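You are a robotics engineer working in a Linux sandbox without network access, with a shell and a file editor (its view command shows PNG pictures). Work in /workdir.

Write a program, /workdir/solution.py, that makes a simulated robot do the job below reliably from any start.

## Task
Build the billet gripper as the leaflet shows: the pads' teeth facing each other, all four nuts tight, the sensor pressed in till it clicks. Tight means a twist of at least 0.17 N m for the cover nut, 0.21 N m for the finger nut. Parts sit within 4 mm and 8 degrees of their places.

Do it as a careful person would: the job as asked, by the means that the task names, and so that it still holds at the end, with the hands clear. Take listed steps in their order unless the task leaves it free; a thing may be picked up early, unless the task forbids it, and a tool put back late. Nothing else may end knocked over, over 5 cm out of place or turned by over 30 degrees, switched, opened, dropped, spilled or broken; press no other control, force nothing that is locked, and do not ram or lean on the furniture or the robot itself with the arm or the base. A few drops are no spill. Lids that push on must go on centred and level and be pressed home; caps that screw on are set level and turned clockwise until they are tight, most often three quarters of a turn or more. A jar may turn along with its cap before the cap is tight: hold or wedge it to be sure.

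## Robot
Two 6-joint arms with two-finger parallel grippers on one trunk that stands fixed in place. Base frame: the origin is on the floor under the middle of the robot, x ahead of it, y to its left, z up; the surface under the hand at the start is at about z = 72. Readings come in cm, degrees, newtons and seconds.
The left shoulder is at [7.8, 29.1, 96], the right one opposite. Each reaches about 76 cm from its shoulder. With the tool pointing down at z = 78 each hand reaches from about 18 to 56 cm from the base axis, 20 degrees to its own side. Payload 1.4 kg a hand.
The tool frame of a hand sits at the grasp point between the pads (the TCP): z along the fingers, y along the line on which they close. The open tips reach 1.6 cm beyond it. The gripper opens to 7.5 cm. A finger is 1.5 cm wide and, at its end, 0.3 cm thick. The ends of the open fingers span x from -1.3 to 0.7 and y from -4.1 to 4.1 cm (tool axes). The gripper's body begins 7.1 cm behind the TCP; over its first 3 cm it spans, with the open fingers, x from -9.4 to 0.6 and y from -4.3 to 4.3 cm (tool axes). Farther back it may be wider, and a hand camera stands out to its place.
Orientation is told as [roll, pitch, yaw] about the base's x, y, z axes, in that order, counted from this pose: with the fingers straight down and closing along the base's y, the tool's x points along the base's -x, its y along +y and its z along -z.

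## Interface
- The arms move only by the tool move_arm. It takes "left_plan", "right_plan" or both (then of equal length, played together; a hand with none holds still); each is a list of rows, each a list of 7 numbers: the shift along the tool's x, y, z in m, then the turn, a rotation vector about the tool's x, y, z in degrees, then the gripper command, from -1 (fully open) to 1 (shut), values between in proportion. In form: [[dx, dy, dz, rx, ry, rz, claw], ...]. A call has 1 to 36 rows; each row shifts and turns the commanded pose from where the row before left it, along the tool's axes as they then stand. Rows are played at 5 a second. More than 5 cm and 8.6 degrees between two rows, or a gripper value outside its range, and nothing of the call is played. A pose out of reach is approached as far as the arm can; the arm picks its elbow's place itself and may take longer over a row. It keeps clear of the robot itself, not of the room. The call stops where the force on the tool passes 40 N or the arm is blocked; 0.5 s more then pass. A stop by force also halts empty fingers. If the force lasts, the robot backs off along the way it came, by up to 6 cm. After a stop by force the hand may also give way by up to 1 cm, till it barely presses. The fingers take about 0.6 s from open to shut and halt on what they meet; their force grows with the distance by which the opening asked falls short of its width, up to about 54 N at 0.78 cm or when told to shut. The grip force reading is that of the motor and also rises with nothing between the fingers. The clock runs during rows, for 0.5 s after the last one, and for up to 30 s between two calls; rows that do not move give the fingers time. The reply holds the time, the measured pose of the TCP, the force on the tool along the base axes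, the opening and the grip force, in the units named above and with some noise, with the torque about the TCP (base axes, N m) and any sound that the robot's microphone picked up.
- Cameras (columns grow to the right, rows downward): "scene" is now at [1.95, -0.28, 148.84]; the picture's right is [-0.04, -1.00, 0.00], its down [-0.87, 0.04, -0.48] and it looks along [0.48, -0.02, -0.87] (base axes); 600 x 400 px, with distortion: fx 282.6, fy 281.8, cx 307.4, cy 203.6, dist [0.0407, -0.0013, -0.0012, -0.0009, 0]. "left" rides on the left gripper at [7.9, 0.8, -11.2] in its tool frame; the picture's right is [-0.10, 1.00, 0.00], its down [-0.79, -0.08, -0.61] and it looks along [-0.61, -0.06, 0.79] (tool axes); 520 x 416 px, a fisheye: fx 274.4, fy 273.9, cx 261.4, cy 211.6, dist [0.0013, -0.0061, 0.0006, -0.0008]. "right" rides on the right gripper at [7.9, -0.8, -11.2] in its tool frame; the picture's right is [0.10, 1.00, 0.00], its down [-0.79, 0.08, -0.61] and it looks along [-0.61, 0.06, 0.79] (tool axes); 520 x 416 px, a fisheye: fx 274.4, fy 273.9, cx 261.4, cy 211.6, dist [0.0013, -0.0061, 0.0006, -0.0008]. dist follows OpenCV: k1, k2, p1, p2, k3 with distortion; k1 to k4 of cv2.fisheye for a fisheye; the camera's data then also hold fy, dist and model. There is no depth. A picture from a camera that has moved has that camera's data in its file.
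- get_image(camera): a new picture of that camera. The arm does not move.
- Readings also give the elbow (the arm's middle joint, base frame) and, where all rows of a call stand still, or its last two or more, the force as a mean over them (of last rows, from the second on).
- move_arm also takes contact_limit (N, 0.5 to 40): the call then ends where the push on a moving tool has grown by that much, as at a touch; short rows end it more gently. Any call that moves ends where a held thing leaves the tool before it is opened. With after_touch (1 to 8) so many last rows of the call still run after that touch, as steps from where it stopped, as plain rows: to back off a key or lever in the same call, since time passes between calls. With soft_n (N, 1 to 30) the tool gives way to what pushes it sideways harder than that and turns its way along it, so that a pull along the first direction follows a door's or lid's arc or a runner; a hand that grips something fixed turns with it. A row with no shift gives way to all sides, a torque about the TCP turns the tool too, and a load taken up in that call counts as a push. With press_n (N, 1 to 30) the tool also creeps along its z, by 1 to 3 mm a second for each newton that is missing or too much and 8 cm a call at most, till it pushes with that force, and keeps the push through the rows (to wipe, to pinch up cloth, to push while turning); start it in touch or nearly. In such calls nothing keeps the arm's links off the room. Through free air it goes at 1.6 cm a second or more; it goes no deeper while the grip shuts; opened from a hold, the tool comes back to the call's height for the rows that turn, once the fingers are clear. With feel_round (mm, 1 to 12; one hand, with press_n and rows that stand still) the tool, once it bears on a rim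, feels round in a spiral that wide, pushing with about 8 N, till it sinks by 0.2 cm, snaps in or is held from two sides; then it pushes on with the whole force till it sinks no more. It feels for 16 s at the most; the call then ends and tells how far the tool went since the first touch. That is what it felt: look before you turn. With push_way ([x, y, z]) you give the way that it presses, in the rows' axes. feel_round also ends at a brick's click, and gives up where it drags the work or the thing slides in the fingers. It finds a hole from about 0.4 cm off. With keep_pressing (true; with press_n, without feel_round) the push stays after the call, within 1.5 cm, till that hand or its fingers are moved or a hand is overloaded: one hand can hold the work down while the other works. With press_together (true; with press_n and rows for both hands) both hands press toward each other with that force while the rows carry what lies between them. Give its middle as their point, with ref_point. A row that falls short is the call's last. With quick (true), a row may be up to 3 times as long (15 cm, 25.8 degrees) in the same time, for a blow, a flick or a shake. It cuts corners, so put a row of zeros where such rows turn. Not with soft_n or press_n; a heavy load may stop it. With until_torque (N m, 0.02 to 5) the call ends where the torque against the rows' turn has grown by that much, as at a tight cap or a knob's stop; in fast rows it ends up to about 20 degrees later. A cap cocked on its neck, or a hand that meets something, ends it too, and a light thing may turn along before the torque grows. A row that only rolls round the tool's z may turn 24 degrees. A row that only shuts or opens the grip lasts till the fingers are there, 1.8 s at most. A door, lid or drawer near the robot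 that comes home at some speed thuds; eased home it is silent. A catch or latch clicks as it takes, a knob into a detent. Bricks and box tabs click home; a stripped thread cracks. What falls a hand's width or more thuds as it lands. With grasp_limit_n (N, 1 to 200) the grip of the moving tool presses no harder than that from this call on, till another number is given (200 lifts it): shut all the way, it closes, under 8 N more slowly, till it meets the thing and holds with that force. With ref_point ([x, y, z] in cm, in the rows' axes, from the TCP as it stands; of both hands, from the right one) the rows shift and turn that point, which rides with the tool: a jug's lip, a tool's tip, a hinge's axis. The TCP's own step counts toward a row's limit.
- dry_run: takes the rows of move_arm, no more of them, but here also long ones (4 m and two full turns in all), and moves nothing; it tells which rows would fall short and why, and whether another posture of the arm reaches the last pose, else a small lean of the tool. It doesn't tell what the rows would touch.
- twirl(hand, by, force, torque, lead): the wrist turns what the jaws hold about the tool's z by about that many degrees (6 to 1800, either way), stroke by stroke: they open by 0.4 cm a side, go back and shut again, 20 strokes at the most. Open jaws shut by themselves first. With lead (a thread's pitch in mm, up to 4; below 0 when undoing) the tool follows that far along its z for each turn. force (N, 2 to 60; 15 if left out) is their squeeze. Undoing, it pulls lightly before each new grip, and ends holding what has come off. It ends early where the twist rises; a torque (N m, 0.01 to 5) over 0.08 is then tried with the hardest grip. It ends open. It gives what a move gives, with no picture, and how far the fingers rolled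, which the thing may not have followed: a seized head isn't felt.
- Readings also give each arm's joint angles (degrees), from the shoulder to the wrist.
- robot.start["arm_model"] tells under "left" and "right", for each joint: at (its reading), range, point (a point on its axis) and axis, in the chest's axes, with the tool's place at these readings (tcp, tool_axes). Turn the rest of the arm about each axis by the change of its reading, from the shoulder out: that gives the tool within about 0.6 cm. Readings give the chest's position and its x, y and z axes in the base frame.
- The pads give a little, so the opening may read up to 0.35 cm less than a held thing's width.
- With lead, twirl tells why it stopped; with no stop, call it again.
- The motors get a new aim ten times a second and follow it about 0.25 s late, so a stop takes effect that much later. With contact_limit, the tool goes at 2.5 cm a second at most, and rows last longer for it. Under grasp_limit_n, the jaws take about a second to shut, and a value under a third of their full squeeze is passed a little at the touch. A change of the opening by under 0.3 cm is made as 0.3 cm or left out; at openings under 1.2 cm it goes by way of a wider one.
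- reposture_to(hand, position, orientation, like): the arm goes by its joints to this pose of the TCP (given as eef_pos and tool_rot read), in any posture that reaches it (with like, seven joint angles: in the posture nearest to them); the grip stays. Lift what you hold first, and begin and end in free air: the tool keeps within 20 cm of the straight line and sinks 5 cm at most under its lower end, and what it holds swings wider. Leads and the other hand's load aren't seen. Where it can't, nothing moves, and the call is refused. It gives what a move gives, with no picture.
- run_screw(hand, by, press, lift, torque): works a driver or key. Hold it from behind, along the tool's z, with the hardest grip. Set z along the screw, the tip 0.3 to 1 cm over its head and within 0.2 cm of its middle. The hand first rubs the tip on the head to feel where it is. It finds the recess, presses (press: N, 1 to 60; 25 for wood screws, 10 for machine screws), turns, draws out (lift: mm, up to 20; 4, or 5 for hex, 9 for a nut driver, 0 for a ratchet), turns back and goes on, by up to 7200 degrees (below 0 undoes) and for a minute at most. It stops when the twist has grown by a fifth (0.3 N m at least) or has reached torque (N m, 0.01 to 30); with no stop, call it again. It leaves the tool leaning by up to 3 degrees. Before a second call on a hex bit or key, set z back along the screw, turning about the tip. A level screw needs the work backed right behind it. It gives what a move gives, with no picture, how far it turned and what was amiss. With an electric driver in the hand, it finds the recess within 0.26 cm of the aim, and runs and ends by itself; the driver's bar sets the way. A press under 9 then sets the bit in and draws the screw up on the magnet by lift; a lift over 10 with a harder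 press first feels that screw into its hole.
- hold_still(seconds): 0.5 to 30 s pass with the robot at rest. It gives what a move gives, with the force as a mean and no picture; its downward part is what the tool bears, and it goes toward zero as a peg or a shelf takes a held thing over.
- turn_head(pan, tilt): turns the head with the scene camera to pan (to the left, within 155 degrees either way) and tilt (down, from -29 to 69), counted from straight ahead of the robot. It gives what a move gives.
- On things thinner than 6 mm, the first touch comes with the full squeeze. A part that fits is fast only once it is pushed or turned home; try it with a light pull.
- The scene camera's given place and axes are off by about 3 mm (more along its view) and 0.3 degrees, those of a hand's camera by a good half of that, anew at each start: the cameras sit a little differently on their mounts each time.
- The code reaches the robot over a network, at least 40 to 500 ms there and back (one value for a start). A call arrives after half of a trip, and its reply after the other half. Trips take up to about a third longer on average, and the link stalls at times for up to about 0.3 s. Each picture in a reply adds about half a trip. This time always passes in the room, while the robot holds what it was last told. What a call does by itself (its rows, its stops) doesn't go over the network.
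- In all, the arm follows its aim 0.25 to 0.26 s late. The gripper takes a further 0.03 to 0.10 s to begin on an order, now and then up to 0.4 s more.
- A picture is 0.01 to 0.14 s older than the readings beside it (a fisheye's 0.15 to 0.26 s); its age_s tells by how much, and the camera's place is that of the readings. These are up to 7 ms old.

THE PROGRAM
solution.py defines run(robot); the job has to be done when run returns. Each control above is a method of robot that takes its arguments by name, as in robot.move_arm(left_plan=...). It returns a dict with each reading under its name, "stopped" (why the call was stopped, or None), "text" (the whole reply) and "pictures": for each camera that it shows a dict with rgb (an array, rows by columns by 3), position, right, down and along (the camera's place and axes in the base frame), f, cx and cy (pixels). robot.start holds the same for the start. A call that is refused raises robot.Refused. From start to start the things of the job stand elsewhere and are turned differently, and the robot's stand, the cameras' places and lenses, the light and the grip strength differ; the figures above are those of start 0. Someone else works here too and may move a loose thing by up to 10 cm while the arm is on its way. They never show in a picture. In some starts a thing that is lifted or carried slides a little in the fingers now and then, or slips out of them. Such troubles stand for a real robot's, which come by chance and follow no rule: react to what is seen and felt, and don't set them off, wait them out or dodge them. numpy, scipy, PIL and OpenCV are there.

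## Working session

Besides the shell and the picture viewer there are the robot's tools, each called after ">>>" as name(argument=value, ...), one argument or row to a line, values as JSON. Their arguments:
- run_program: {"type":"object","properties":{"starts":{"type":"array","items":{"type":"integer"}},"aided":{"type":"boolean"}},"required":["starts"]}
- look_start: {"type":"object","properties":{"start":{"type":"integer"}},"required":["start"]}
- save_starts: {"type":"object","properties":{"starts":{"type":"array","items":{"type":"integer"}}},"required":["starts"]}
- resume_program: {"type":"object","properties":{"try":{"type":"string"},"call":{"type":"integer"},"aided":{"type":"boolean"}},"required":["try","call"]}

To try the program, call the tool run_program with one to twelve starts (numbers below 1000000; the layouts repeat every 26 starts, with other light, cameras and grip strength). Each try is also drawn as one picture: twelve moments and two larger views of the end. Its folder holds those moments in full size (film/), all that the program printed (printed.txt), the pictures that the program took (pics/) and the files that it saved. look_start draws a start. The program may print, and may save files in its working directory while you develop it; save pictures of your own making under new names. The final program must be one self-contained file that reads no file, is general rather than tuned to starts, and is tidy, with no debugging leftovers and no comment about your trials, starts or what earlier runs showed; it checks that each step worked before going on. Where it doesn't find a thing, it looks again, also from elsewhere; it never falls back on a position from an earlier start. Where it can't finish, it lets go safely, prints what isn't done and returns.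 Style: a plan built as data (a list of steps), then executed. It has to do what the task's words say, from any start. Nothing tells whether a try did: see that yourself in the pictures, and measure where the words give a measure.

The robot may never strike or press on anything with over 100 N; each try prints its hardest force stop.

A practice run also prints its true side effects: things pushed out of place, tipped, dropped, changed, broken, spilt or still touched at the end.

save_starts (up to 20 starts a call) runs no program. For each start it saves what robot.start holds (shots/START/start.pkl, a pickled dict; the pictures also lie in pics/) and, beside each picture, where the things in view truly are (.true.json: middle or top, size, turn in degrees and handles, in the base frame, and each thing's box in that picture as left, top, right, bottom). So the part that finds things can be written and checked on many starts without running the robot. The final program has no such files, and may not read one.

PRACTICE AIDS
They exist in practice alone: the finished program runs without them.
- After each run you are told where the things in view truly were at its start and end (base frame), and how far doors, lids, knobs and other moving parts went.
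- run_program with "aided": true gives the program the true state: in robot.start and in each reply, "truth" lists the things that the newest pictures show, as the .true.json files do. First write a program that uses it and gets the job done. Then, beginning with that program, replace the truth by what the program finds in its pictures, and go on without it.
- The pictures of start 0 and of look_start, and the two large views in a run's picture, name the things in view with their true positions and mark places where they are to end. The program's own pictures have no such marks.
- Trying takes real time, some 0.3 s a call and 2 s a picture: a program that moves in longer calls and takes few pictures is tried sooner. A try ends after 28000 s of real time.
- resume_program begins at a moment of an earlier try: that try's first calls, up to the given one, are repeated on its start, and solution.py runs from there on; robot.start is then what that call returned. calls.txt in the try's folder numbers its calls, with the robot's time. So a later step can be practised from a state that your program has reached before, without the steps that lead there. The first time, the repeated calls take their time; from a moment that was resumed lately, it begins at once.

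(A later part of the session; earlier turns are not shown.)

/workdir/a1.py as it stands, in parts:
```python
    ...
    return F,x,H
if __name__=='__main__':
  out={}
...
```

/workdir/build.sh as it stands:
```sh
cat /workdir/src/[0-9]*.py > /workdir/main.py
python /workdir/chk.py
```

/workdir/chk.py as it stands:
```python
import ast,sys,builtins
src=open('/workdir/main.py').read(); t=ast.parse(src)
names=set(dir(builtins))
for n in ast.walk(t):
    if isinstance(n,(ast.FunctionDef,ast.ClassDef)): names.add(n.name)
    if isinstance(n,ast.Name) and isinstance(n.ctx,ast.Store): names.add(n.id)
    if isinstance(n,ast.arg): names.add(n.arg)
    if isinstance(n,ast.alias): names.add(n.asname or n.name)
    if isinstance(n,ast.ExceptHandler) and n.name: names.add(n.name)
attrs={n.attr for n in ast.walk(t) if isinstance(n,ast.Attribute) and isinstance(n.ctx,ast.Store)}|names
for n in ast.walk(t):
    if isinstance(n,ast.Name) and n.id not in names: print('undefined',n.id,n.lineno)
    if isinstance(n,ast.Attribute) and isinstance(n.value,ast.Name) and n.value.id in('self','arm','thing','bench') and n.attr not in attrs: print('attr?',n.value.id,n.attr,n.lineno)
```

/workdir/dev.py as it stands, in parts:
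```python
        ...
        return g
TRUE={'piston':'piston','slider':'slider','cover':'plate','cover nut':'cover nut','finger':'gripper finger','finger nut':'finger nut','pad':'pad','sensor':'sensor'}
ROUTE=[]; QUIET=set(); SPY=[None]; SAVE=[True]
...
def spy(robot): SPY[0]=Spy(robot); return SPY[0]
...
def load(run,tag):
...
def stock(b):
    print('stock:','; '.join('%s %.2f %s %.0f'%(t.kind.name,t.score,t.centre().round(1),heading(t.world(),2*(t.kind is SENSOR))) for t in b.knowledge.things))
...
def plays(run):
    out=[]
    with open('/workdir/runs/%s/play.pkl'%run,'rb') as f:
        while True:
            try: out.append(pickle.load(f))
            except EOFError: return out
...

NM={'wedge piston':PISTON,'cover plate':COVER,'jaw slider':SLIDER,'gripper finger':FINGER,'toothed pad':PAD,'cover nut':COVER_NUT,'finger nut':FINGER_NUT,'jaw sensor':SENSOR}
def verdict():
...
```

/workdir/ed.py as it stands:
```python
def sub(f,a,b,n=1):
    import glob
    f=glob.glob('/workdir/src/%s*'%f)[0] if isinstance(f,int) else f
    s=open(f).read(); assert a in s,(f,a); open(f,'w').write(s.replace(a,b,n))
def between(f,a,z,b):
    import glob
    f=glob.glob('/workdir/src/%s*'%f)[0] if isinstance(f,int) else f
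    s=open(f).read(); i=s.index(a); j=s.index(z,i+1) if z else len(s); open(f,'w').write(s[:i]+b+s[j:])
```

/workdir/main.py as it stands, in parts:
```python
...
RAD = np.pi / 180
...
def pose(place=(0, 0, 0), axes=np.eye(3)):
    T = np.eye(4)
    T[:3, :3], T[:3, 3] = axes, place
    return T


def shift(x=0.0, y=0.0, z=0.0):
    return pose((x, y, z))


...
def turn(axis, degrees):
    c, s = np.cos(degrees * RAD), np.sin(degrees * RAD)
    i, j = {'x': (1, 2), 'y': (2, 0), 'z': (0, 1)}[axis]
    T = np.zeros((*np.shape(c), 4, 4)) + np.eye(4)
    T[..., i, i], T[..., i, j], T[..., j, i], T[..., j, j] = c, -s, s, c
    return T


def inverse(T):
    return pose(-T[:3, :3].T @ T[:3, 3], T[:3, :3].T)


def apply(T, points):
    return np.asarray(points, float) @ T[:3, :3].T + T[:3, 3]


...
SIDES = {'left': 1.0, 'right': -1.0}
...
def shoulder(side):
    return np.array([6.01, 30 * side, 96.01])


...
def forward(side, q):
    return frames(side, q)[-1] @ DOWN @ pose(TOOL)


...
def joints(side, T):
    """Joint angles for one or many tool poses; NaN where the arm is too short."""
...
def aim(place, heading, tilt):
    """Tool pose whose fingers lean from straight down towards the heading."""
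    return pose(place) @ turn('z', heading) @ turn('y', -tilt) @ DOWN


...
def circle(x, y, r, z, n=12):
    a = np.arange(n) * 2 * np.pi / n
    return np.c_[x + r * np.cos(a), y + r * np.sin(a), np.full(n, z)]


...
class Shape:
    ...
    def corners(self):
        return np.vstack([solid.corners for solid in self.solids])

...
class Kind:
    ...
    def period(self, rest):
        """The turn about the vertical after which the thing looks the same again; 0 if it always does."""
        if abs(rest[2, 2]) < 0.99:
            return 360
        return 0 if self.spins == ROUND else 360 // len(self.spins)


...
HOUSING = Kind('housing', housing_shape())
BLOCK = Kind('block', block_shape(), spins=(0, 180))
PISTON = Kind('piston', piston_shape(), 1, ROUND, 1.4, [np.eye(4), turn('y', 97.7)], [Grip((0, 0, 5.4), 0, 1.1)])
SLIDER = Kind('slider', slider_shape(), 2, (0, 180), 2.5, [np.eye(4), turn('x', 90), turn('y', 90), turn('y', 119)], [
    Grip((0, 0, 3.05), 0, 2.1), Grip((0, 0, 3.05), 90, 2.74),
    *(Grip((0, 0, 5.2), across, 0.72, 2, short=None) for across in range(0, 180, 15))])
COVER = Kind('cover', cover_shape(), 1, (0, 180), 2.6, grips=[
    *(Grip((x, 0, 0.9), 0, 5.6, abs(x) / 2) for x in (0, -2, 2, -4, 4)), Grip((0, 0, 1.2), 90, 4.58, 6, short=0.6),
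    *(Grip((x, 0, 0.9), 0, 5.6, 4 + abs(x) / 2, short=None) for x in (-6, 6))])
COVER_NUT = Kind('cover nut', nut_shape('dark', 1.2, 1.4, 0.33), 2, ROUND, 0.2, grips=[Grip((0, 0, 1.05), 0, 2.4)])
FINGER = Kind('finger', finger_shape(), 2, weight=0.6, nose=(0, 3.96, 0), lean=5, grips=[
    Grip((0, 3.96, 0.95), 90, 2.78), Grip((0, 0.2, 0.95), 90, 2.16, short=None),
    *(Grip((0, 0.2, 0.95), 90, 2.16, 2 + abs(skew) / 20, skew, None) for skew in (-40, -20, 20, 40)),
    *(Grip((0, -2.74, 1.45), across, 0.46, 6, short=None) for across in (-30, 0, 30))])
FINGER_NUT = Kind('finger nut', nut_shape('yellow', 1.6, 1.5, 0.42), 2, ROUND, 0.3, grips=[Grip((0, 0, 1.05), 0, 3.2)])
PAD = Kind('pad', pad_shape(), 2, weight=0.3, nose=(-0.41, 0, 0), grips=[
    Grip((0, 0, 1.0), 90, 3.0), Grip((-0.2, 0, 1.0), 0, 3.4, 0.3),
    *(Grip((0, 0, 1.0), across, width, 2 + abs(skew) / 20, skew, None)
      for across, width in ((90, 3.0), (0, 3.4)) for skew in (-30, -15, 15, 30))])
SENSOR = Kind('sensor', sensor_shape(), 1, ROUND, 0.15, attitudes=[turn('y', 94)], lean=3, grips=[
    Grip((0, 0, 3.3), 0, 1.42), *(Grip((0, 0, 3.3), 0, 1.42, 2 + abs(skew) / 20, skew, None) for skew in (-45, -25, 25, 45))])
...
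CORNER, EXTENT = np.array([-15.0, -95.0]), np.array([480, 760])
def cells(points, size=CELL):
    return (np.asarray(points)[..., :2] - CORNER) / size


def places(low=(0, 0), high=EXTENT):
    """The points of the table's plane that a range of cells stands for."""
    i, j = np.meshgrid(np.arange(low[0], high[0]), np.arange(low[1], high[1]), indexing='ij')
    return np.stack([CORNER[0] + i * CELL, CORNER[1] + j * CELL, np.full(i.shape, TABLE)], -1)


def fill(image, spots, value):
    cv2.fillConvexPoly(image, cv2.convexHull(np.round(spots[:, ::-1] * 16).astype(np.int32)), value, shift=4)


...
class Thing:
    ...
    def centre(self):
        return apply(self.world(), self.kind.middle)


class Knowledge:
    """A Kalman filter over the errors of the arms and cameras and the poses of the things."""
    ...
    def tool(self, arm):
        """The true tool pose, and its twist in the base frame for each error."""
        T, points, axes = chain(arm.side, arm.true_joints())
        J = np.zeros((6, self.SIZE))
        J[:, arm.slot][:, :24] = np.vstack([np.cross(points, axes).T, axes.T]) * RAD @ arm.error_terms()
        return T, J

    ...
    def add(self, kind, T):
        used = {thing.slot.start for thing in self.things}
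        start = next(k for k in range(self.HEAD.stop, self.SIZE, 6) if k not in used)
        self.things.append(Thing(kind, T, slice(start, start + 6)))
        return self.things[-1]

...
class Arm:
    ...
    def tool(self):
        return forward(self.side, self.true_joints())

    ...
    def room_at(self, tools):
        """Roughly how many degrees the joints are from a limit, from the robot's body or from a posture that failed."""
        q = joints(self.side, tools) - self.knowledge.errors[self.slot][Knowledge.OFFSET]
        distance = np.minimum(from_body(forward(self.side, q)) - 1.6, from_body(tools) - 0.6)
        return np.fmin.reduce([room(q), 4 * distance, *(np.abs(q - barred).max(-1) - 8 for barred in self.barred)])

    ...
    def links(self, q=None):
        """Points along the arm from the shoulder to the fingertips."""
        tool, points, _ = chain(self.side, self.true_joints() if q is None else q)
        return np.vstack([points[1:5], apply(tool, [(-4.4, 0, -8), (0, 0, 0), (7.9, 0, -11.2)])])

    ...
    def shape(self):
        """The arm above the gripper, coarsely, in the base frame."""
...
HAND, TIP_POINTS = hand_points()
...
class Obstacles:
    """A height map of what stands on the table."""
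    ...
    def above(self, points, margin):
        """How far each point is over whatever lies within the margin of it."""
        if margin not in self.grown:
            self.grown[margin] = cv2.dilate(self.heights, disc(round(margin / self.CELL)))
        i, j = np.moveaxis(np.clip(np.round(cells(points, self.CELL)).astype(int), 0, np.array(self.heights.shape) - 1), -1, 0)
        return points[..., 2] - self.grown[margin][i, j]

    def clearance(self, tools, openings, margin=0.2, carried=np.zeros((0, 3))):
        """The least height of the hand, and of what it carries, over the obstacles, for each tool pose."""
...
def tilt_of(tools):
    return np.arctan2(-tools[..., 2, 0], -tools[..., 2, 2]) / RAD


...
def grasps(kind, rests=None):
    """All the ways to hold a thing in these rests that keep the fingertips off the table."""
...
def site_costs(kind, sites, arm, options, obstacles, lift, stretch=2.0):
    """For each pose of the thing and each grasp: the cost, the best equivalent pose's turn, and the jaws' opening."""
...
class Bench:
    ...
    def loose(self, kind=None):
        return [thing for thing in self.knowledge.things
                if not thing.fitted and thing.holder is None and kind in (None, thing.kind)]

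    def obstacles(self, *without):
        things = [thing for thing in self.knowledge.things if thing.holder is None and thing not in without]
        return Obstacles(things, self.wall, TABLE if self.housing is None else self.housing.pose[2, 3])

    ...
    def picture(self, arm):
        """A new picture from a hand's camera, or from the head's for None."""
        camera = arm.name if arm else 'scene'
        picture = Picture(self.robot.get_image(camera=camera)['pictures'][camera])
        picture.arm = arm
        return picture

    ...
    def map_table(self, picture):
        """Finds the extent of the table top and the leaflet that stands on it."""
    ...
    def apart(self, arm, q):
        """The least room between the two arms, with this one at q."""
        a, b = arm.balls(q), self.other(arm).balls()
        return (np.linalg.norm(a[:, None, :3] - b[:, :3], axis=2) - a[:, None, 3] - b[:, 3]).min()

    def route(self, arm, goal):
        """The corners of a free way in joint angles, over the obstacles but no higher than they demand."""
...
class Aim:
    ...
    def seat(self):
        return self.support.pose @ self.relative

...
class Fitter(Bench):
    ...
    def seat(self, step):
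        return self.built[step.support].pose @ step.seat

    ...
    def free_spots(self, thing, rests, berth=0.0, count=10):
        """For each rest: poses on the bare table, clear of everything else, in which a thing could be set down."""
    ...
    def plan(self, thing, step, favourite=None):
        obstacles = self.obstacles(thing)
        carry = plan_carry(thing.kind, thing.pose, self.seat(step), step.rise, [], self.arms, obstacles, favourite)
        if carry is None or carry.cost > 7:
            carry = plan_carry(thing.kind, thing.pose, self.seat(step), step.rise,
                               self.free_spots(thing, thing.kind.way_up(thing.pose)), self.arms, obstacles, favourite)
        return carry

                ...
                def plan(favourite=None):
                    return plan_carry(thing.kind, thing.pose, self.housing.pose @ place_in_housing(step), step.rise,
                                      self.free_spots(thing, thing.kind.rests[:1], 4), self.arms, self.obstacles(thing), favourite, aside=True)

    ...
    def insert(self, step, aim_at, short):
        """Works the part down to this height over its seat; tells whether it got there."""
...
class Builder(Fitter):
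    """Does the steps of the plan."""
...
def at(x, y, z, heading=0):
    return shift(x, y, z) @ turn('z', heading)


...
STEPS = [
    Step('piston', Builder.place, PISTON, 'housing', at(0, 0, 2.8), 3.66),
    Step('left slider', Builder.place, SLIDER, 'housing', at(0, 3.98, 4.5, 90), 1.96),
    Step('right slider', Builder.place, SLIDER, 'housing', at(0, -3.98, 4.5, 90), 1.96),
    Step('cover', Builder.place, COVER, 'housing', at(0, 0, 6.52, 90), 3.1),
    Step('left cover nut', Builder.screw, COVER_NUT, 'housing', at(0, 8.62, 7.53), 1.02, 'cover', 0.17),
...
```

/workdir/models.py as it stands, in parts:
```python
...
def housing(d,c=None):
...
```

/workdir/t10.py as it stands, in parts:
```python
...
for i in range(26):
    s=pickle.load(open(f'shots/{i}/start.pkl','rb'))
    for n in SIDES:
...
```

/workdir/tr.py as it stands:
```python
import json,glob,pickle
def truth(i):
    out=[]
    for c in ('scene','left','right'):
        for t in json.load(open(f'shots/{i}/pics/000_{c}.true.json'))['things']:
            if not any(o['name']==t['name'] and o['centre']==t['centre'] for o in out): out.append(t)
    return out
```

```bash
cd /workdir; cat > t7.py <<'E'
import pickle,sys,json,time
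import main
from main import *
from tr import truth
NM={'wedge piston':PISTON,'cover plate':COVER,'jaw slider':SLIDER,'gripper finger':FINGER,'toothed pad':PAD,'cover nut':COVER_NUT,'finger nut':FINGER_NUT,'jaw sensor':SENSOR}
H=pickle.load(open('H.pkl','rb'))
class R:
    class Refused(Exception): pass
    def get_image(s,camera): return s.start
    def reposture_to(s,**k): raise s.Refused()
def world(i,seed=None):
    r=R(); r.start=pickle.load(open(f'shots/{i}/start.pkl','rb')); b=Builder(r); K=b.knowledge
    h=H[i].copy(); h[2,3]=72; b.housing=K.add(HOUSING,h); b.housing.fitted=True; b.built['housing']=b.housing; b.map_table(b.picture(None))
    K.add(BLOCK,h@shift(-4.3,-33))
    if seed is not None:
        g=np.random.default_rng(seed+100*i)
        for a in b.arms: K.errors[a.slot][:6]=g.normal(size=6)*Knowledge.ARM_SIGMAS[0]
    for t in truth(i):
        if t['name'] in NM: k=NM[t['name']]; K.add(k,at(*t['centre'][:2],72,t['yaw']-90*(k is SENSOR))@k.rests[0])
    return b
def where(b,t): return 'at %s r%.0f yaw%.0f rel%s'%(t.centre()[:2].round(),min(np.hypot(*(t.centre()-shoulder(g))[:2]) for g in(1,-1)),np.arctan2(*t.pose[1::-1,2*(t.kind is SENSOR)])/RAD,apply(inverse(b.housing.pose),t.centre())[:2].round())
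if __name__=='__main__':
  seed=None if sys.argv[1]=='-' else int(sys.argv[1])
  for i in map(int,sys.argv[2:]):
    b=world(i,seed); K=b.knowledge; t0=time.time(); out=[]
    for s in STEPS:
        k=s.kind; c=[(t,b.plan(t,s)) for t in b.loose(k)]
        if not c: out.append(k.name+' unseen'); t=K.add(k,np.eye(4))
        else:
            t,p=min(c,key=lambda x:x[1].cost if x[1] else 999)
            if p is None:
                ob=b.obstacles(t); a=[site_costs(k,[t.pose],a,grasps(k),ob,2.5)[0].min() for a in b.arms]; e=[site_costs(k,[b.seat(s)],a,grasps(k),ob,s.rise+.3)[0].min() for a in b.arms]
                o2=Obstacles([b.housing],[],72); c=[site_costs(k,[t.pose],a,grasps(k),o2,2.5)[0].min() for a in b.arms]
                out.append('**%s NONE src %.1f (alone %.1f) seat %.1f %s**'%(k.name,min(a),min(c),min(e),where(b,t)))
            else:
                rm=min(p.arm.room_at(p.source.tool),p.arm.room_at(shift(z=2.5)@p.source.tool))
                if p.cost>12 or joints(p.arm.side,p.source.tool)[2]<40: out.append('%s %s%s t%.0f c%.0f q3=%.0f g%.1f r%.0f;'%(k.name,p.arm.name[0].upper(),'' if p.final else '~',tilt_of(p.source.tool),p.cost,joints(p.arm.side,p.source.tool)[2],p.grasp.grip.cost,np.hypot(*(t.centre()-shoulder(p.arm.side))[:2])))
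        t.pose=b.seat(s); t.fitted=True; t.step=s; b.built[s.name]=t
    print(i,' '.join(out),'%.0fs'%(time.time()-t0),flush=True)
E
sh build.sh; (python t7.py - $(seq 0 12) > /tmp/a.txt 2>&1 & python t7.py - $(seq 13 25) > /tmp/b.txt 2>&1; wait); cat /tmp/a.txt /tmp/b.txt
```

```text
0  20s
1 **cover NONE src 3.7 (alone 3.7) seat 0.7 at [68. 39.] r63 yaw95 rel[17. 35.]** 16s
2  16s
3 slider R~ t65 c12 q3=43 g2.0 r72; finger L~ t40 c9 q3=39 g0.0 r64; sensor L~ t49 c17 q3=112 g4.2 r50; 31s
4 finger nut R t35 c2 q3=39 g0.0 r63; 18s
5 sensor R~ t-11 c16 q3=50 g3.2 r54; 19s
6 **sensor NONE src inf (alone inf) seat 2.4 at [ 76. -16.] r71 yaw-107 rel[ 25. -24.]** 24s
7  14s
8 slider L t60 c7 q3=33 g0.0 r72; **cover NONE src 3.5 (alone 3.5) seat 1.5 at [61. 53.] r59 yaw-89 rel[ 4. 38.]** cover nut R t50 c4 q3=38 g0.0 r68; 12s
9  19s
10 cover R t50 c9 q3=39 g1.0 r69; 14s
11  6s
12 sensor R~ t51 c17 q3=36 g3.2 r68; 9s
13  14s
14 slider L t35 c4 q3=37 g0.0 r63; 21s
15 slider R~ t65 c11 q3=37 g2.0 r73; **finger nut NONE src inf (alone 1.2) seat 0.0 at [58.  8.] r57 yaw38 rel[ 7. -6.]** 20s
16 cover R t50 c8 q3=28 g1.0 r71; finger R t45 c6 q3=29 g0.0 r59; 10s
17 pad L t45 c6 q3=29 g0.0 r59; 9s
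18 **cover NONE src 0.2 (alone 0.2) seat 5.5 at [54. 31.] r48 yaw45 rel[-7. 32.]** cover nut R t55 c6 q3=35 g0.0 r67; **finger nut NONE src inf (alone 0.6) seat 0.5 at [54. -2.] r55 yaw55 rel[-7. -1.]** 9s
19 slider L t30 c3 q3=39 g0.0 r60; sensor R~ t9 c13 q3=82 g0.0 r45; 16s
20 **pad NONE src inf (alone 0.3) seat 0.1 at [43.  1.] r47 yaw-94 rel[-8. -3.]** 21s
21  8s
22  15s
23 slider L t35 c3 q3=36 g0.0 r63; 27s
24 **cover NONE src 3.3 (alone 3.3) seat 0.7 at [63. 28.] r57 yaw72 rel[12. 24.]** cover nut R t55 c8 q3=24 g0.0 r63; 9s
25 cover R t50 c9 q3=25 g2.0 r66; 13s
```

```bash
cd /workdir; cp -r src src_041; cat > e1.py <<'E'
from ed import *
between(7,"        points = places()[::4, ::4].reshape(-1, 3)\n        spare","    def plan(self",'''        points, clear = places()[::4, ::4].reshape(-1, 3), width[::4, ::4].ravel()
        size = np.ptp(apply(rests[-1], kind.shape.corners()), axis=0)[:2]
        reach = np.array([np.linalg.norm((points - shoulder(arm.side))[:, :2], axis=1) for arm in self.arms])
        merit = np.minimum(clear - np.hypot(*size) / 2, 4) - 0.15 * np.abs(reach.min(0) - 38) \\
            - 0.3 * np.maximum(reach.max(0) - 54, 0) * (reach.max(0) < 66)
        merit[(clear < size.min() / 2 + 2) | (points[:, 0] < 22)] = -np.inf
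        spots = []
        while len(spots) < count / len(rests) ** 0.5 and np.isfinite(merit.max()):
            spots.append(points[merit.argmax()])
            merit[np.linalg.norm(points - spots[-1], axis=1) < 8] = -np.inf

        def fits(T):
            return width[tuple(np.clip(cells(apply(T, kind.shape.points[::4])), 0, EXTENT - 1).astype(int).T)].min() > 1.3

        sites = [[shift(*spot[:2], self.housing.pose[2, 3]) @ turn('z', heading) @ rest
                  for spot in spots for heading in range(0, kind.period(rest), 10 if size.max() > 15 else 20) or [0]] for rest in rests]
        return list(filter(None, (list(filter(fits, poses)) for poses in sites)))

''')
E
python e1.py; sh build.sh; cat > t16.py <<'E'
from t7 import *
np.set_printoptions(precision=1,suppress=True,linewidth=200)
for i in (1,8,18,24,10,16,25):
  for seed in (None,1,2):
    b=world(i,seed)
    for s in STEPS[:3]:
        t=b.loose(s.kind)[0] if b.loose(s.kind) else b.knowledge.add(s.kind,np.eye(4)); t.pose=b.seat(s); t.fitted=True; t.step=s; b.built[s.name]=t
    s=STEPS[3]; t=b.loose(COVER)[0]; out=[]
    for k in range(4):
        p=b.plan(t,s)
        if not p: out.append('NONE spots %d'%sum(map(len,b.free_spots(t,COVER.rests)))); break
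        out.append('%s c%.0f %s t%.0f q3 %.0f/%.0f -> %s yaw %.0f;'%(p.arm.name,p.cost,p.grasp.grip[:2],tilt_of(p.source.tool),joints(p.arm.side,p.source.tool)[2],joints(p.arm.side,p.target.tool)[2],p.target.thing[:2,3],np.arctan2(*p.target.thing[1::-1,0])/RAD))
        if p.final: break
        t.pose=p.target.thing
    print(i,seed,*out,flush=True)
E
python t16.py
```

```text
1 None NONE spots 4
1 1 left c15 ((0, 0, 1.2), 90) t35 q3 41/151 -> [32. 13.] yaw -110; left c3 ((0, 0, 0.9), 0) t25 q3 128/61 -> [50.8  4.1] yaw -90;
1 2 left c14 ((0, 0, 1.2), 90) t35 q3 41/151 -> [32. 13.] yaw -110; left c3 ((0, 0, 0.9), 0) t25 q3 128/61 -> [50.8  4.1] yaw -90;
8 None left c15 ((0, 0, 1.2), 90) t30 q3 50/136 -> [37. 18.] yaw -70; left c5 ((0, 0, 0.9), 0) t30 q3 133/50 -> [56.  14.4] yaw -91;
8 1 left c15 ((0, 0, 1.2), 90) t30 q3 50/136 -> [37. 18.] yaw -70; left c5 ((0, 0, 0.9), 0) t30 q3 133/50 -> [56.  14.4] yaw -91;
8 2 left c15 ((0, 0, 1.2), 90) t30 q3 50/136 -> [37. 18.] yaw -70; left c5 ((0, 0, 0.9), 0) t30 q3 133/50 -> [56.  14.4] yaw -91;
18 None NONE spots 0
18 1 NONE spots 0
18 2 NONE spots 0
24 None left c13 ((0, 0, 1.2), 90) t25 q3 49/77 -> [31. -6.] yaw 110; left c2 ((0, 0, 0.9), 0) t25 q3 107/60 -> [51.   4.4] yaw -90;
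24 1 left c12 ((0, 0, 1.2), 90) t25 q3 49/122 -> [32.  2.] yaw -110; left c2 ((0, 0, 0.9), 0) t25 q3 113/60 -> [51.   4.4] yaw -90;
24 2 left c12 ((0, 0, 1.2), 90) t25 q3 49/129 -> [32. 10.] yaw -70; left c2 ((0, 0, 0.9), 0) t25 q3 135/60 -> [51.   4.4] yaw -90;
10 None right c9 ((-2, 0, 0.9), 0) t50 q3 39/116 -> [ 46.  -39.5] yaw 45;
10 1 right c9 ((-2, 0, 0.9), 0) t50 q3 39/116 -> [ 46.  -39.5] yaw 45;
10 2 right c9 ((-2, 0, 0.9), 0) t50 q3 39/116 -> [ 46.  -39.5] yaw 45;
16 None right c8 ((-4, 0, 0.9), 0) t50 q3 49/158 -> [ 42. -18.] yaw 20; right c0 ((0, 0, 0.9), 0) t15 q3 112/76 -> [ 52.8 -33.1] yaw 45;
16 1 right c8 ((-4, 0, 0.9), 0) t50 q3 49/158 -> [ 42. -18.] yaw 20; right c0 ((0, 0, 0.9), 0) t15 q3 112/76 -> [ 52.8 -33.1] yaw 45;
16 2 right c8 ((-4, 0, 0.9), 0) t50 q3 49/158 -> [ 42. -18.] yaw 20; right c0 ((0, 0, 0.9), 0) t15 q3 112/76 -> [ 52.8 -33.1] yaw 45;
25 None right c9 ((-4, 0, 0.9), 0) t50 q3 25/128 -> [49.7 -8.3] yaw 45;
25 1 right c9 ((-4, 0, 0.9), 0) t50 q3 25/128 -> [49.7 -8.3] yaw 45;
25 2 right c9 ((-4, 0, 0.9), 0) t50 q3 25/128 -> [49.7 -8.3] yaw 45;
```

```bash
cd /workdir; cat > t17.py <<'E'
from t7 import *
ims=[]
for i in (1,18,8,24):
    b=world(i); im=np.zeros((*EXTENT,3),np.uint8); im[b.top]=(90,90,90); im[b.paper]=(200,200,200)
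    for t in b.knowledge.things:
        m=np.zeros(EXTENT,np.uint8); fill(m,cells(apply(t.pose,t.kind.shape.corners())),1); im[m>0]=(0,200,255) if t.kind is COVER else (255,160,0) if t.kind is HOUSING else (0,255,0)
    for g in (1,-1):
        c=cells(shoulder(g))[::-1].astype(int)
        for r in (25,60): cv2.circle(im,tuple(map(int,c)),r*4,(0,0,255),1)
    ims.append(im[60:420,100:660][::-1,::-1])
cv2.imwrite('v.png',np.vstack([np.hstack(ims[:2]),np.hstack(ims[2:])]))
E
python t17.py
```

```text
(no output)
```

View /workdir/v.png

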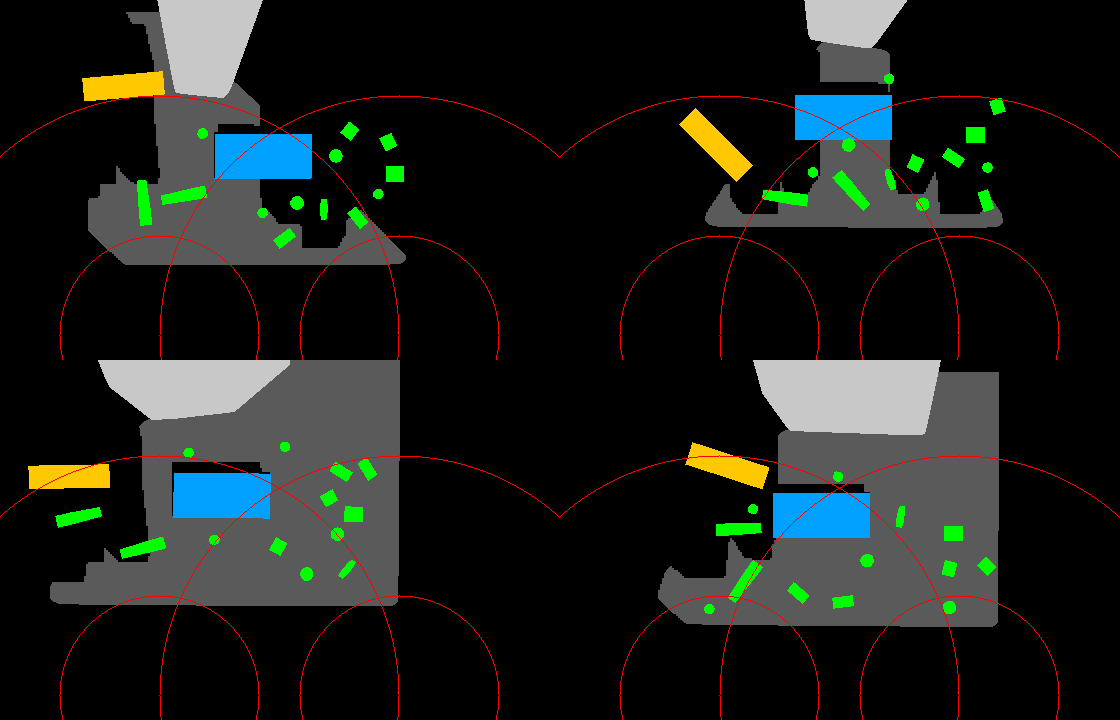

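```bash
cd /workdir; python - <<'E'
from ed import *
sub('t7.py',"    K.add(BLOCK","    m=np.zeros(EXTENT,np.uint8); fill(m,np.argwhere(b.top),1); bk,lf,_=np.moveaxis(apply(inverse(h),places()),-1,0); fr=bk[b.top].min(); b.top=((m>0)|((bk>fr)&(bk<15)&(np.abs(lf)<48)))&~b.paper\n    K.add(BLOCK")
E
python t16.py 2>&1 | head -12; python - <<'E'
from dev import *
for r in ('041_start8','041_start1'):
    b=load(r,'3'); s=STEPS[3]; t=b.loose(COVER)[0]; p=b.plan(t,s)
    print(r,p and (p.arm.name,p.cost,p.grasp.grip,p.target.thing[:2,3]),b.top.sum()/16)
E
```

```text
1 None left c13 ((0, 0, 1.2), 90) t40 q3 55/100 -> [57. 34.] yaw -60; left c2 ((0, 0, 0.9), 0) t25 q3 65/61 -> [50.8  4.1] yaw -90;
1 1 left c13 ((0, 0, 1.2), 90) t40 q3 55/100 -> [57. 34.] yaw -60; left c2 ((0, 0, 0.9), 0) t25 q3 65/61 -> [50.8  4.1] yaw -90;
1 2 left c13 ((0, 0, 1.2), 90) t40 q3 55/100 -> [57. 34.] yaw -60; left c2 ((0, 0, 0.9), 0) t25 q3 65/61 -> [50.8  4.1] yaw -90;
8 None left c15 ((0, 0, 1.2), 90) t30 q3 50/119 -> [39. 50.] yaw -110; left c5 ((0, 0, 0.9), 0) t30 q3 123/50 -> [56.  14.4] yaw -91;
8 1 left c15 ((0, 0, 1.2), 90) t30 q3 50/119 -> [39. 50.] yaw -110; left c5 ((0, 0, 0.9), 0) t30 q3 123/50 -> [56.  14.4] yaw -91;
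8 2 left c15 ((0, 0, 1.2), 90) t30 q3 50/119 -> [39. 50.] yaw -110; left c5 ((0, 0, 0.9), 0) t30 q3 123/50 -> [56.  14.4] yaw -91;
18 None NONE spots 87
18 1 NONE spots 87
18 2 NONE spots 87
24 None left c12 ((0, 0, 1.2), 90) t30 q3 62/91 -> [54. 41.] yaw -40; left c2 ((0, 0, 0.9), 0) t25 q3 79/60 -> [51.   4.4] yaw -90;
24 1 left c12 ((0, 0, 1.2), 90) t30 q3 62/91 -> [54. 41.] yaw -40; left c2 ((0, 0, 0.9), 0) t25 q3 79/60 -> [51.   4.4] yaw -90;
24 2 left c12 ((0, 0, 1.2), 90) t30 q3 62/91 -> [54. 41.] yaw -40; left c2 ((0, 0, 0.9), 0) t25 q3 79/60 -> [51.   4.4] yaw -90;
041_start8 ('left', np.float64(15.018514906301567), Grip(point=(0, 0, 1.2), across=90, width=4.58, cost=6, skew=0, short=0.6), array([37., 10.])) 4563.75
041_start1 ('left', np.float64(13.145709139772153), Grip(point=(0, 0, 1.2), across=90, width=4.58, cost=6, skew=0, short=0.6), array([57., 35.])) 4226.375
```

```bash
cd /workdir; awk '/== saved 7 /,0' runs/041_start1/log.txt | cut -c1-170 | head -30; python - <<'E'
from dev import *
P_=plays('041_start1')
for p in P_[-26:]:
    if p['arm']=='left': print(p['c'],p['n'],'q0',p['q0'].round(0),'cmd',p['c1'].round(0),'q',p['q1'].round(0),forward(1,p['c1'])[:3,3].round(0),forward(1,p['q1'])[:3,3].round(0),p['force'])
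E
tail -22 runs/041_start1/calls.txt | cut -c1-200
```

```text
== saved 7 at call 488 time 964.5 real 491
   TRUE gripper finger [39.2, 33.9, 72.8] 96.0 0
   TRUE gripper finger [46.8, 8.0, 80.3] -90.0 6
#490 carry finger left 3.73 relay Grip(point=(0, 0.2, 0.95), across=90, width=2.16, cost=0, skew=0, short=None) 9.98 10.0
#497 pick miss [ 0.09  0.01  0.04 -0.18  0.   -0.02]
#498 closed 2.11 2.16
  #502 l sees housing q0.69 n162 blur 1.6 surprise 4.6
Trouble: the left hand falls short of its goal.
== saved t509 at call 509 time 1006.5 real 518
Trouble: the left hand falls short of its goal.
== saved t513 at call 513 time 1010.4 real 519
Trouble: the left hand falls short of its goal.
== saved t517 at call 517 time 1014.1 real 520
Trouble: the left hand falls short of its goal.
== saved t521 at call 521 time 1017.9 real 521
Not done: right finger, left finger nut, right finger nut, left pad, right pad, sensor (gave up after 4 tries).
The hands could not be put away: the left hand falls short of its goal.
479 1 q0 [ 28.  47.  69.  46. 100.  26.] cmd [ 27.  47.  68.  46. 100.  26.] q [ 27.  47.  69.  45. 100.  26.] [51.  8. 85.] [51.  8. 84.] [-2.7, 0.2, -0.5]
480 1 q0 [ 27.  47.  69.  45. 100.  26.] cmd [27. 47. 68. 46. 99. 26.] q [ 28.  47.  69.  46. 100.  26.] [51.  8. 85.] [51.  8. 84.] [-0.1, 0.2, -0.9]
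481 1 q0 [ 28.  47.  69.  46. 100.  26.] cmd [ 27.  47.  68.  47. 100.  26.] q [ 27.  47.  69.  46. 100.  26.] [51.  8. 85.] [51.  8. 84.] [0.1, -0.1, -0.9]
482 5 q0 [ 27.  47.  69.  46. 100.  26.] cmd [ 27.  50.  68.  46. 100.  26.] q [ 27.  49.  69.  46. 100.  26.] [50.  8. 83.] [50.  8. 83.] [-5.0, 2.7, -0.5]
483 5 q0 [ 27.  49.  69.  46. 100.  26.] cmd [ 28.  50.  72.  41. 100.  26.] q [ 27.  49.  71.  42. 100.  26.] [50.  8. 81.] [51.  8. 82.] [5.3, -2.4, 1.0]
484 3 q0 [ 27.  49.  71.  42. 100.  26.] cmd [ 28.  51.  73.  40. 100.  26.] q [ 27.  49.  72.  41. 100.  26.] [50.  8. 80.] [50.  8. 81.] [-0.8, 0.9, 5.1]
486 0 q0 [ 27.  49.  72.  41. 100.  26.] cmd [ 27.  49.  72.  41. 100.  26.] q [ 28.  49.  72.  41. 100.  26.] [50.  8. 81.] [50.  8. 81.] [0.9, -0.3, 0.0]
487 3 q0 [ 28.  49.  72.  41. 100.  26.] cmd [ 28.  46.  68.  47. 100.  26.] q [ 28.  47.  70.  46. 100.  26.] [51.  8. 85.] [50.  8. 84.] [-2.5, 1.0, -1.0]
489 5 q0 [ 28.  47.  70.  46. 100.  26.] cmd [ -6.  24. 117.  31.  91.   4.] q [ -6.  23. 117.  31.  92.   5.] [38. 34. 81.] [38. 34. 81.] [-3.8, -1.9, 1.6]
491 4 q0 [ -6.  23. 117.  31.  92.   5.] cmd [ -7.  32. 118.  22.  91.  -0.] q [ -6.  31. 117.  22.  91.  -0.] [38. 34. 76.] [39. 34. 76.] [0.2, -0.9, 0.8]
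494 3 q0 [ -6.  31. 117.  22.  91.  -0.] cmd [ -6.  36. 119.  17.  91.  -1.] q [ -6.  35. 118.  17.  91.  -0.] [38. 34. 73.] [39. 34. 74.] [-0.1, 0.2, 1.6]
495 1 q0 [ -6.  35. 118.  17.  91.  -0.] cmd [ -6.  36. 119.  17.  91.  -1.] q [ -6.  36. 118.  17.  91.  -0.] [38. 34. 73.] [39. 34. 74.] [-0.6, -0.5, 1.8]
496 1 q0 [ -6.  36. 118.  17.  91.  -0.] cmd [ -6.  35. 119.  17.  91.  -1.] q [ -6.  36. 118.  17.  91.  -0.] [39. 34. 74.] [39. 34. 74.] [2.8, 0.6, -0.8]
497 1 q0 [ -6.  36. 118.  17.  91.  -0.] cmd [ -6.  35. 119.  17.  91.  -1.] q [ -6.  35. 119.  17.  91.  -0.] [39. 34. 74.] [39. 34. 74.] [5.0, -0.1, -2.7]
498 0 q0 [ -6.  35. 119.  17.  91.  -0.] cmd [ -6.  35. 119.  17.  91.  -1.] q [ -6.  35. 119.  17.  91.  -0.] [39. 34. 74.] [39. 34. 74.] [0.6, -0.1, 0.4]
499 3 q0 [ -6.  35. 119.  17.  91.  -0.] cmd [ -6.  30. 117.  23.  91.  -0.] q [ -6.  31. 118.  22.  91.  -0.] [39. 34. 77.] [38. 34. 76.] [-0.4, 0.5, -2.1]
501 4 q0 [ -6.  31. 118.  22.  91.  -0.] cmd [ 48.  37. 106.  34.  82. -61.] q [ 48.  37. 106.  33.  82. -61.] [32.  4. 76.] [32.  4. 76.] [0.2, 0.2, 0.6]
503 2 q0 [ 48.  37. 106.  33.  82. -61.] cmd [ 48.  41. 107.  29.  81. -62.] q [ 48.  41. 107.  29.  82. -61.] [32.  4. 74.] [32.  4. 74.] [-0.5, 1.1, 1.5]
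504 2 q0 [ 48.  41. 107.  29.  82. -61.] cmd [ 48.  42. 106.  28.  82. -62.] q [ 48.  41. 106.  29.  82. -61.] [32.  3. 74.] [32.  3. 74.] [-2.5, 3.3, 3.2]
506 0 q0 [ 48.  41. 106.  29.  82. -61.] cmd [ 48.  41. 106.  29.  82. -61.] q [ 48.  41. 106.  29.  82. -61.] [32.  3. 74.] [32.  3. 74.] [-0.7, 0.0, 0.5]
507 3 q0 [ 48.  41. 106.  29.  82. -61.] cmd [ 48.  36. 105.  34.  82. -61.] q [ 48.  37. 105.  34.  82. -61.] [32.  3. 78.] [32.  3. 77.] [0.1, -0.2, -1.1]
508 2 q0 [ 48.  37. 105.  34.  82. -61.] cmd [-56.  13.  87.  81.  91.   0.] q [ 48.  33.  96.  47.  82. -62.] [22. 54. 99.] [33.  2. 83.] [0.1, 0.9, -2.2]
512 4 q0 [ 48.  33.  96.  47.  82. -61.] cmd [-56.  13.  87.  80.  91.  -0.] q [ 48.  33.  96.  48.  82. -61.] [22. 54. 99.] [33.  3. 83.] [-0.8, 1.6, -1.6]
516 4 q0 [ 48.  33.  96.  48.  82. -61.] cmd [-56.  13.  87.  80.  91.  -0.] q [ 48.  33.  95.  49.  82. -61.] [22. 54. 99.] [33.  3. 83.] [-1.3, 1.8, -1.5]
520 4 q0 [ 48.  33.  95.  49.  82. -62.] cmd [-56.  13.  87.  80.  91.  -0.] q [ 48.  33.  95.  50.  82. -62.] [22. 54. 99.] [33.  3. 83.] [-0.4, 2.0, -0.9]
522 4 q0 [ 48.  33.  95.  50.  82. -62.] cmd [-56.  13.  87.  80.  91.  -0.] q [ 48.  33.  95.  51.  82. -62.] [22. 54. 99.] [33.  3. 83.] [-1.6, 1.5, -1.6]
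503 998.7 s move_arm
504 999.8 s move_arm
505 1000.8 s reposture_to
506 1002.1 s move_arm
507 1003.8 s move_arm
508 1005.6 s move_arm
509 1006.5 s reposture_to
510 1007.5 s reposture_to
511 1008.4 s reposture_to
512 1009.4 s move_arm
513 1010.4 s reposture_to
514 1011.3 s reposture_to
515 1012.2 s reposture_to
516 1013.2 s move_arm
517 1014.1 s reposture_to
518 1015.0 s reposture_to
519 1016.0 s reposture_to
520 1016.9 s move_arm
521 1017.9 s reposture_to
522 1018.8 s move_arm
523 1019.8 s reposture_to
524 1020.0 s get_image
```

```bash
cd /workdir; python - <<'E'
from dev import *
b=load('041_start1','t513'); L,R=b.arms
print('R',R.q,R.tool()[:3,3],'L',L.q,L.tool()[:3,3]); print(b.apart(L,L.q)); print(L.links().round(0)); print(R.links().round(0)); print(L.reply['text'][-700:])
rest=aim((22,54,99),55,0); c,clear=b.route(L,rest); print(np.round(c),clear)
b=load('041_start7',sorted([f[6:-4] for f in os.listdir('runs/041_start7') if f.startswith('state_t')],key=lambda s:int(s[1:]))[-1]); L,R=b.arms
print('R',R.q,R.tool()[:3,3],'L',L.q,L.tool()[:3,3],b.apart(L,L.q))
for p in plays('041_start7')[-6:]: print(p['c'],p['arm'],p['n'],'q0',p['q0'].round(0),'cmd',p['c1'].round(0),'q',p['q1'].round(0),p['force'])
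print()
for p in plays('041_start3'):
    if 612<p['c']<623: print(p['c'],p['arm'],p['n'],'q0',p['q0'].round(0),'cmd',p['c1'].round(0),'q',p['q1'].round(0),forward(SIDES[p['arm']],p['q0'])[:3,3].round(0),forward(SIDES[p['arm']],p['q1'])[:3,3].round(0),p['force'])
E
grep -n -B8 -A3 "#620 move" runs/041_start3/log.txt | cut -c1-330
```

```text
R [ 23.25  22.18 104.79  14.5   55.92 -34.29] [45.94 -5.15 90.32] L [ 47.6   33.28  95.99  47.68  81.64 -61.48] [33.2   2.45 82.5 ]
3.856561807615247
[[  7.  29.  96.]
 [ 17.  18. 118.]
 [ 33.   1. 107.]
 [ 33.   1. 100.]
 [ 32.  -0.  91.]
 [ 33.   2.  83.]
 [ 37.  12.  92.]]
[[  8. -29.  96.]
 [ 17. -25. 120.]
 [ 38. -16. 110.]
 [ 43. -14. 105.]
 [ 45.  -8.  99.]
 [ 46.  -5.  90.]
 [ 41. -18.  92.]]
time: 1010.4
left_eef_pos: [32.98, 2.55, 82.72]
left_tool_rot: [-1.3, -8.8, -109.2]
left_force: [0.7, 0.2, 0.0]
left_torque: [0.01, -0.01, 0.02]
left_opening: 3.71
left_gripper_force: 0.0
left_joint angles: [47.6, 33.3, 0.0, 95.9, 47.7, 81.6, -61.5]
left_elbow: [17.11, 17.8, 118.08]
right_eef_pos: [45.74, -5.02, 90.59]
right_tool_rot: [1.0, -49.6, 69.3]
right_force: [-0.1, 0.2, -0.9]
right_torque: [-0.01, 0.0, -0.02]
right_opening: 3.52
right_gripper_force: 0.1
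right_joint angles: [23.3, 22.2, 0.0, 104.8, 14.5, 55.9, -34.3]
right_elbow: [17.01, -25.29, 120.4]
chest position: [0.02, 0.01, 96.0]
chest axes: [[1.0, 0.0, 0.0], [0.0, 1.0, 0.0], [0.0, 0.0, 1.0]]
head pan, tilt: [5.2, 59.2]
[[ 47.  33.  97.  46.  81. -63.]
 [ 47.  28.  67.  82.  81. -63.]
 [-56.  21.  77.  82.  90.  -1.]
 [-56.  13.  87.  79.  90.  -1.]] False
R [-57.42  13.64  87.64  81.72  90.05   0.98] [ 22.06 -53.98  98.87] L [ 33.37  49.5   66.53  42.05 101.69  27.16] [50.64  3.94 83.81] 38.275383026588585
2339 left 1 q0 [ 33.  49.  66.  42. 102.  27.] cmd [ 34.  48.  66.  39. 100.  28.] q [ 33.  49.  67.  42. 102.  28.] [2.2, -1.2, -1.6]
2340 left 1 q0 [ 33.  49.  67.  42. 102.  28.] cmd [ 34.  48.  66.  38. 100.  28.] q [ 33.  49.  67.  42. 102.  28.] [3.3, -1.5, -0.3]
2341 left 1 q0 [ 33.  49.  67.  42. 102.  28.] cmd [ 34.  48.  66.  38. 100.  28.] q [ 33.  49.  67.  42. 102.  27.] [1.2, -0.5, -1.6]
2342 left 4 q0 [ 33.  49.  67.  42. 102.  27.] cmd [ 34.  51.  66.  42. 102.  27.] q [ 33.  50.  67.  42. 102.  27.] [-2.8, 1.8, 4.6]
2344 left 3 q0 [ 33.  49.  67.  42. 102.  27.] cmd [ 33.  47.  60.  50. 102.  27.] q [ 33.  50.  64.  45. 101.  27.] [-4.9, 4.8, -16.9]
2345 left 4 q0 [ 33.  50.  64.  45. 101.  27.] cmd [15. 50. 85. 19. 90. -2.] q [22. 44. 83. 23. 69.  3.] [-13.4, -12.8, 20.9]

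613 left 4 q0 [ 26.  52.  65.  36. 100.  24.] cmd [ 26.  53.  67.  33. 100.  24.] q [ 26.  52.  66.  35. 100.  24.] [56.  7. 83.] [56.  7. 83.] [2.7, -2.9, 3.1]
615 left 0 q0 [ 26.  52.  66.  35. 100.  24.] cmd [ 26.  52.  66.  35. 100.  24.] q [ 26.  52.  66.  35. 100.  24.] [56.  7. 83.] [56.  7. 83.] [-0.1, 0.0, 0.0]
616 left 3 q0 [ 26.  52.  66.  35. 100.  24.] cmd [ 26.  49.  62.  40. 100.  24.] q [ 26.  50.  64.  39. 100.  24.] [56.  7. 83.] [55.  7. 85.] [0.2, 0.2, -2.4]
618 left 3 q0 [ 26.  50.  64.  39. 100.  24.] cmd [14. 56. 43. 58. 86. -6.] q [14. 55. 43. 58. 87. -6.] [55.  7. 85.] [59. 17. 90.] [-6.5, 2.1, -2.6]
622 left 2 q0 [14. 55. 43. 58. 87. -6.] cmd [  8.  75.  37.  42.  63. -44.] q [  8.  75.  37.  42.  63. -44.] [59. 17. 90.] [65. 17. 77.] [-6.0, 0.1, 0.3]
267-#611 tap [0. 0.] [ 0.01 -0.02 -0.01] [ 0.01 -0.09 -0.07] [-0.2   0.01  1.74  0.55  0.74 -0.07]
268-#612 down [-0.05  0.    0.64  0.16  0.17 -0.12]
269-#613 down [-0.06 -0.05  0.19  0.07 -0.06 -0.12]
270-Done: left finger.
271-== saved 7 at call 617 time 1241.5 real 663
272-   TRUE gripper finger [51.9, 7.9, 80.4] -91.0 5
273-   TRUE gripper finger [67.5, 13.3, 72.8] 31.0 0
274-#619 carry finger left 7.35 relay Grip(point=(0, 3.96, 0.95), across=90, width=2.78, cost=0, skew=0, short=0) 35.0 35.0
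275:   #620 move_arm: ['stops so far: 1, the hardest at 40 N', 'stopped in row 11 (left hand): the force on the tool passed its limit at 40 N (the readings are from after the stop); the commanded pose is now the measured one']
276-   #621 reposture_to: ['stops so far: 1, the hardest at 40 N']
277-   #622 reposture_to: ['stops so far: 1, the hardest at 40 N']
278-Trouble: the left hand was stopped on its way: stopped in row 11 (left hand): the force on the tool passed its limit at 40 N (the readings are from after the stop); the commanded pose is now the measured one.
```

```bash
cd /workdir; cat > solution.py <<'E'
import sys; sys.path.insert(0,'/workdir')
from dev import *
def run(robot):
    robot=spy(robot); print(robot.start['text'])
    robot.get_image(camera='left'); robot.get_image(camera='scene'); robot.get_image(camera='right')
E
python - <<'E'
from dev import *
b=load('041_start3','t622'); L,R=b.arms; stock(b); print(R.q,R.tool()[:3,3]); ob=b.obstacles()
T=L.tool(); print(T[:3,3],ob.clearance(T[None],L.opening),L.opening)
pts=apply(T,HAND[:,:3]+np.outer(HAND[:,3],(0,L.opening/2,0))); a=ob.above(pts,1.0); k=np.argsort(a)[:6]; print(np.c_[HAND[k],pts[k],a[k]])
print(b.wall[0].round(0).tolist())
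E
ls runs/041_start3/pics | awk -F_ '$1>=612 && $1<=640' | grep png
```

```text
stock: housing 1.00 [54.9  4.9 76.5] 1; finger nut 0.85 [ 44.4 -25.7  73. ] 0; pad 0.87 [ 64.3 -33.1  73. ] -17; piston 0.83 [54.9  4.9 78.4] 1; finger nut 0.86 [ 34.1 -21.4  73. ] 0; cover nut 0.83 [54.8 13.5 80.5] 1; cover 0.88 [54.9  4.9 79.2] 91; pad 0.84 [ 54.7 -12.3  73. ] 103; cover nut 0.83 [55.1 -3.7 80.4] 1; finger 0.83 [50.8  8.8 80.5] -90; finger 0.81 [66.3 14.5 73.1] 32; sensor 0.77 [ 35.1 -12.7  73.1] 82; slider 0.69 [54.9  0.9 79.4] 91; block 0.72 [ 51.6 -28.3  73.3] 1; slider 0.75 [54.9  8.8 79.4] 90
[ 21.25  30.44  91.57  18.69  56.26 -36.18] [50.04 -4.42 90.89]
[63.39 18.47 75.71] [1.83] 4.51
[[ 0.45  0.3   1.6   1.   65.78 19.41 74.06  0.35]
 [ 0.45  0.    1.6   1.   65.53 19.25 74.07  0.35]
 [ 0.57  0.32  1.35  1.   65.67 19.63 74.2   0.49]
 [ 0.57  0.    1.35  1.   65.4  19.46 74.21  0.49]
 [ 0.13  0.3   1.6   1.   65.93 19.19 74.24  0.52]
 [ 0.13  0.    1.6   1.   65.67 19.03 74.24  0.53]]
[[105.0, 39.0, 74.0], [104.0, 39.0, 74.0], [97.0, 37.0, 74.0], [90.0, 36.0, 74.0], [85.0, 34.0, 74.0], [77.0, 24.0, 74.0], [77.0, 23.0, 74.0], [76.0, -1.0, 74.0], [77.0, -10.0, 74.0], [77.0, -10.0, 74.0], [81.0, -11.0, 74.0], [84.0, -11.0, 74.0], [92.0, -12.0, 74.0], [100.0, -13.0, 74.0], [104.0, -13.0, 74.0], [104.0, -13.0, 74.0], [105.0, -12.0, 74.0]]
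635_right.png
637_left.png
639_left.png
```

>>> resume_program(
  try="041_start3",
  call=620,
  aided=true,
)

```text
start 3: the program ran to its end; ended at 1259 s after 3 calls; force stops 1, the hardest at 40 N; side effects: bg finger1 is still touched; picture: runs/042_start3/film.png
truly, at the start (base frame, cm): wedge piston middle [45.3, 18.2, 75.4], turned 107.0 degrees; cover plate middle [57.9, 32.5, 72.5], turned -64.0 degrees; jaw slider middle [71.9, -1.2, 74.8], turned 99.0 degrees; gripper finger middle [37.8, 22.4, 72.8], turned -34.0 degrees; toothed pad middle [64.5, -33.0, 72.8], turned -13.0 degrees; jaw slider middle [70.6, -16.5, 74.8], turned 92.0 degrees; gripper finger middle [67.5, 13.3, 72.8], turned 31.0 degrees; toothed pad middle [55.2, -13.2, 72.8], turned 101.0 degrees; cover nut middle [38.1, 2.1, 72.7], turned 152.0 degrees; finger nut middle [34.1, -21.4, 72.7], turned -177.0 degrees; cover nut middle [47.7, -17.5, 72.7], turned -34.0 degrees; finger nut middle [44.6, -26.3, 72.7], turned 42.0 degrees; jaw sensor middle [44.6, -2.0, 72.8], turned -144.0 degrees; short billet middle [44.8, -52.5, 73.6], turned -87.0 degrees; short billet middle [44.8, -61.0, 73.6], turned -94.0 degrees; short billet middle [57.8, -52.5, 73.6], turned 88.0 degrees
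truly, at the end (base frame, cm): wedge piston middle [55.8, 3.9, 78.2], turned 97.0 degrees; cover plate middle [55.8, 4.0, 79.1], turned 90.0 degrees; jaw slider middle [55.9, 7.9, 79.4], turned 90.0 degrees; gripper finger middle [51.9, 7.9, 80.4], turned -91.0 degrees; toothed pad middle [64.5, -33.0, 72.8], turned -13.0 degrees; jaw slider middle [55.8, 0.0, 79.4], turned 90.0 degrees; gripper finger middle [67.6, 13.4, 72.8], turned 31.0 degrees; toothed pad middle [55.2, -13.2, 72.8], turned 101.0 degrees; cover nut middle [55.8, 12.6, 80.3], turned -176.0 degrees; finger nut middle [34.1, -21.4, 72.7], turned -177.0 degrees; cover nut middle [55.8, -4.6, 80.3], turned -28.0 degrees; finger nut middle [44.6, -26.3, 72.7], turned 42.0 degrees; jaw sensor middle [35.8, -13.3, 72.8], turned 169.0 degrees; leaflet middle [85.9, 10.7, 85.3], turned -90.0 degrees
time: 1257.3
left_eef_pos: [64.54, 17.06, 76.03]
left_tool_rot: [0.3, -36.0, -58.1]
left_force: [13.2, -0.4, -1.0]
left_mean force: [-0.18, 1.22, 9.27]
left_torque: [0.04, 0.07, 0.02]
left_opening: 4.51
left_gripper_force: 0.1
left_joint angles: [8.0, 75.9, 0.0, 36.2, 42.7, 63.4, -44.0]
left_elbow: [33.3, 26.19, 102.4]
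right_eef_pos: [50.92, -4.95, 91.06]
right_tool_rot: [-2.3, -49.9, 70.9]
right_force: [0.0, 0.0, 0.3]
right_mean force: [-0.14, 0.43, 0.74]
right_torque: [0.0, 0.01, -0.02]
right_opening: 3.52
right_gripper_force: 0.0
right_joint angles: [21.2, 30.5, 0.0, 91.4, 18.8, 56.3, -36.2]
right_elbow: [20.39, -24.4, 118.71]
left joints allow a turn about the tool's z of: [70.0, -20.0]
chest position: [0.03, -0.01, 96.01]
chest axes: [[1.0, 0.0, 0.0], [0.0, 1.0, 0.0], [0.0, 0.0, 1.0]]
head pan, tilt: [4.4, 56.5]
stops so far: 1, the hardest at 40 N
stopped in row 11 (left hand): the force on the tool passed its limit at 40 N (the readings are from after the stop); the commanded pose is now the measured one
```

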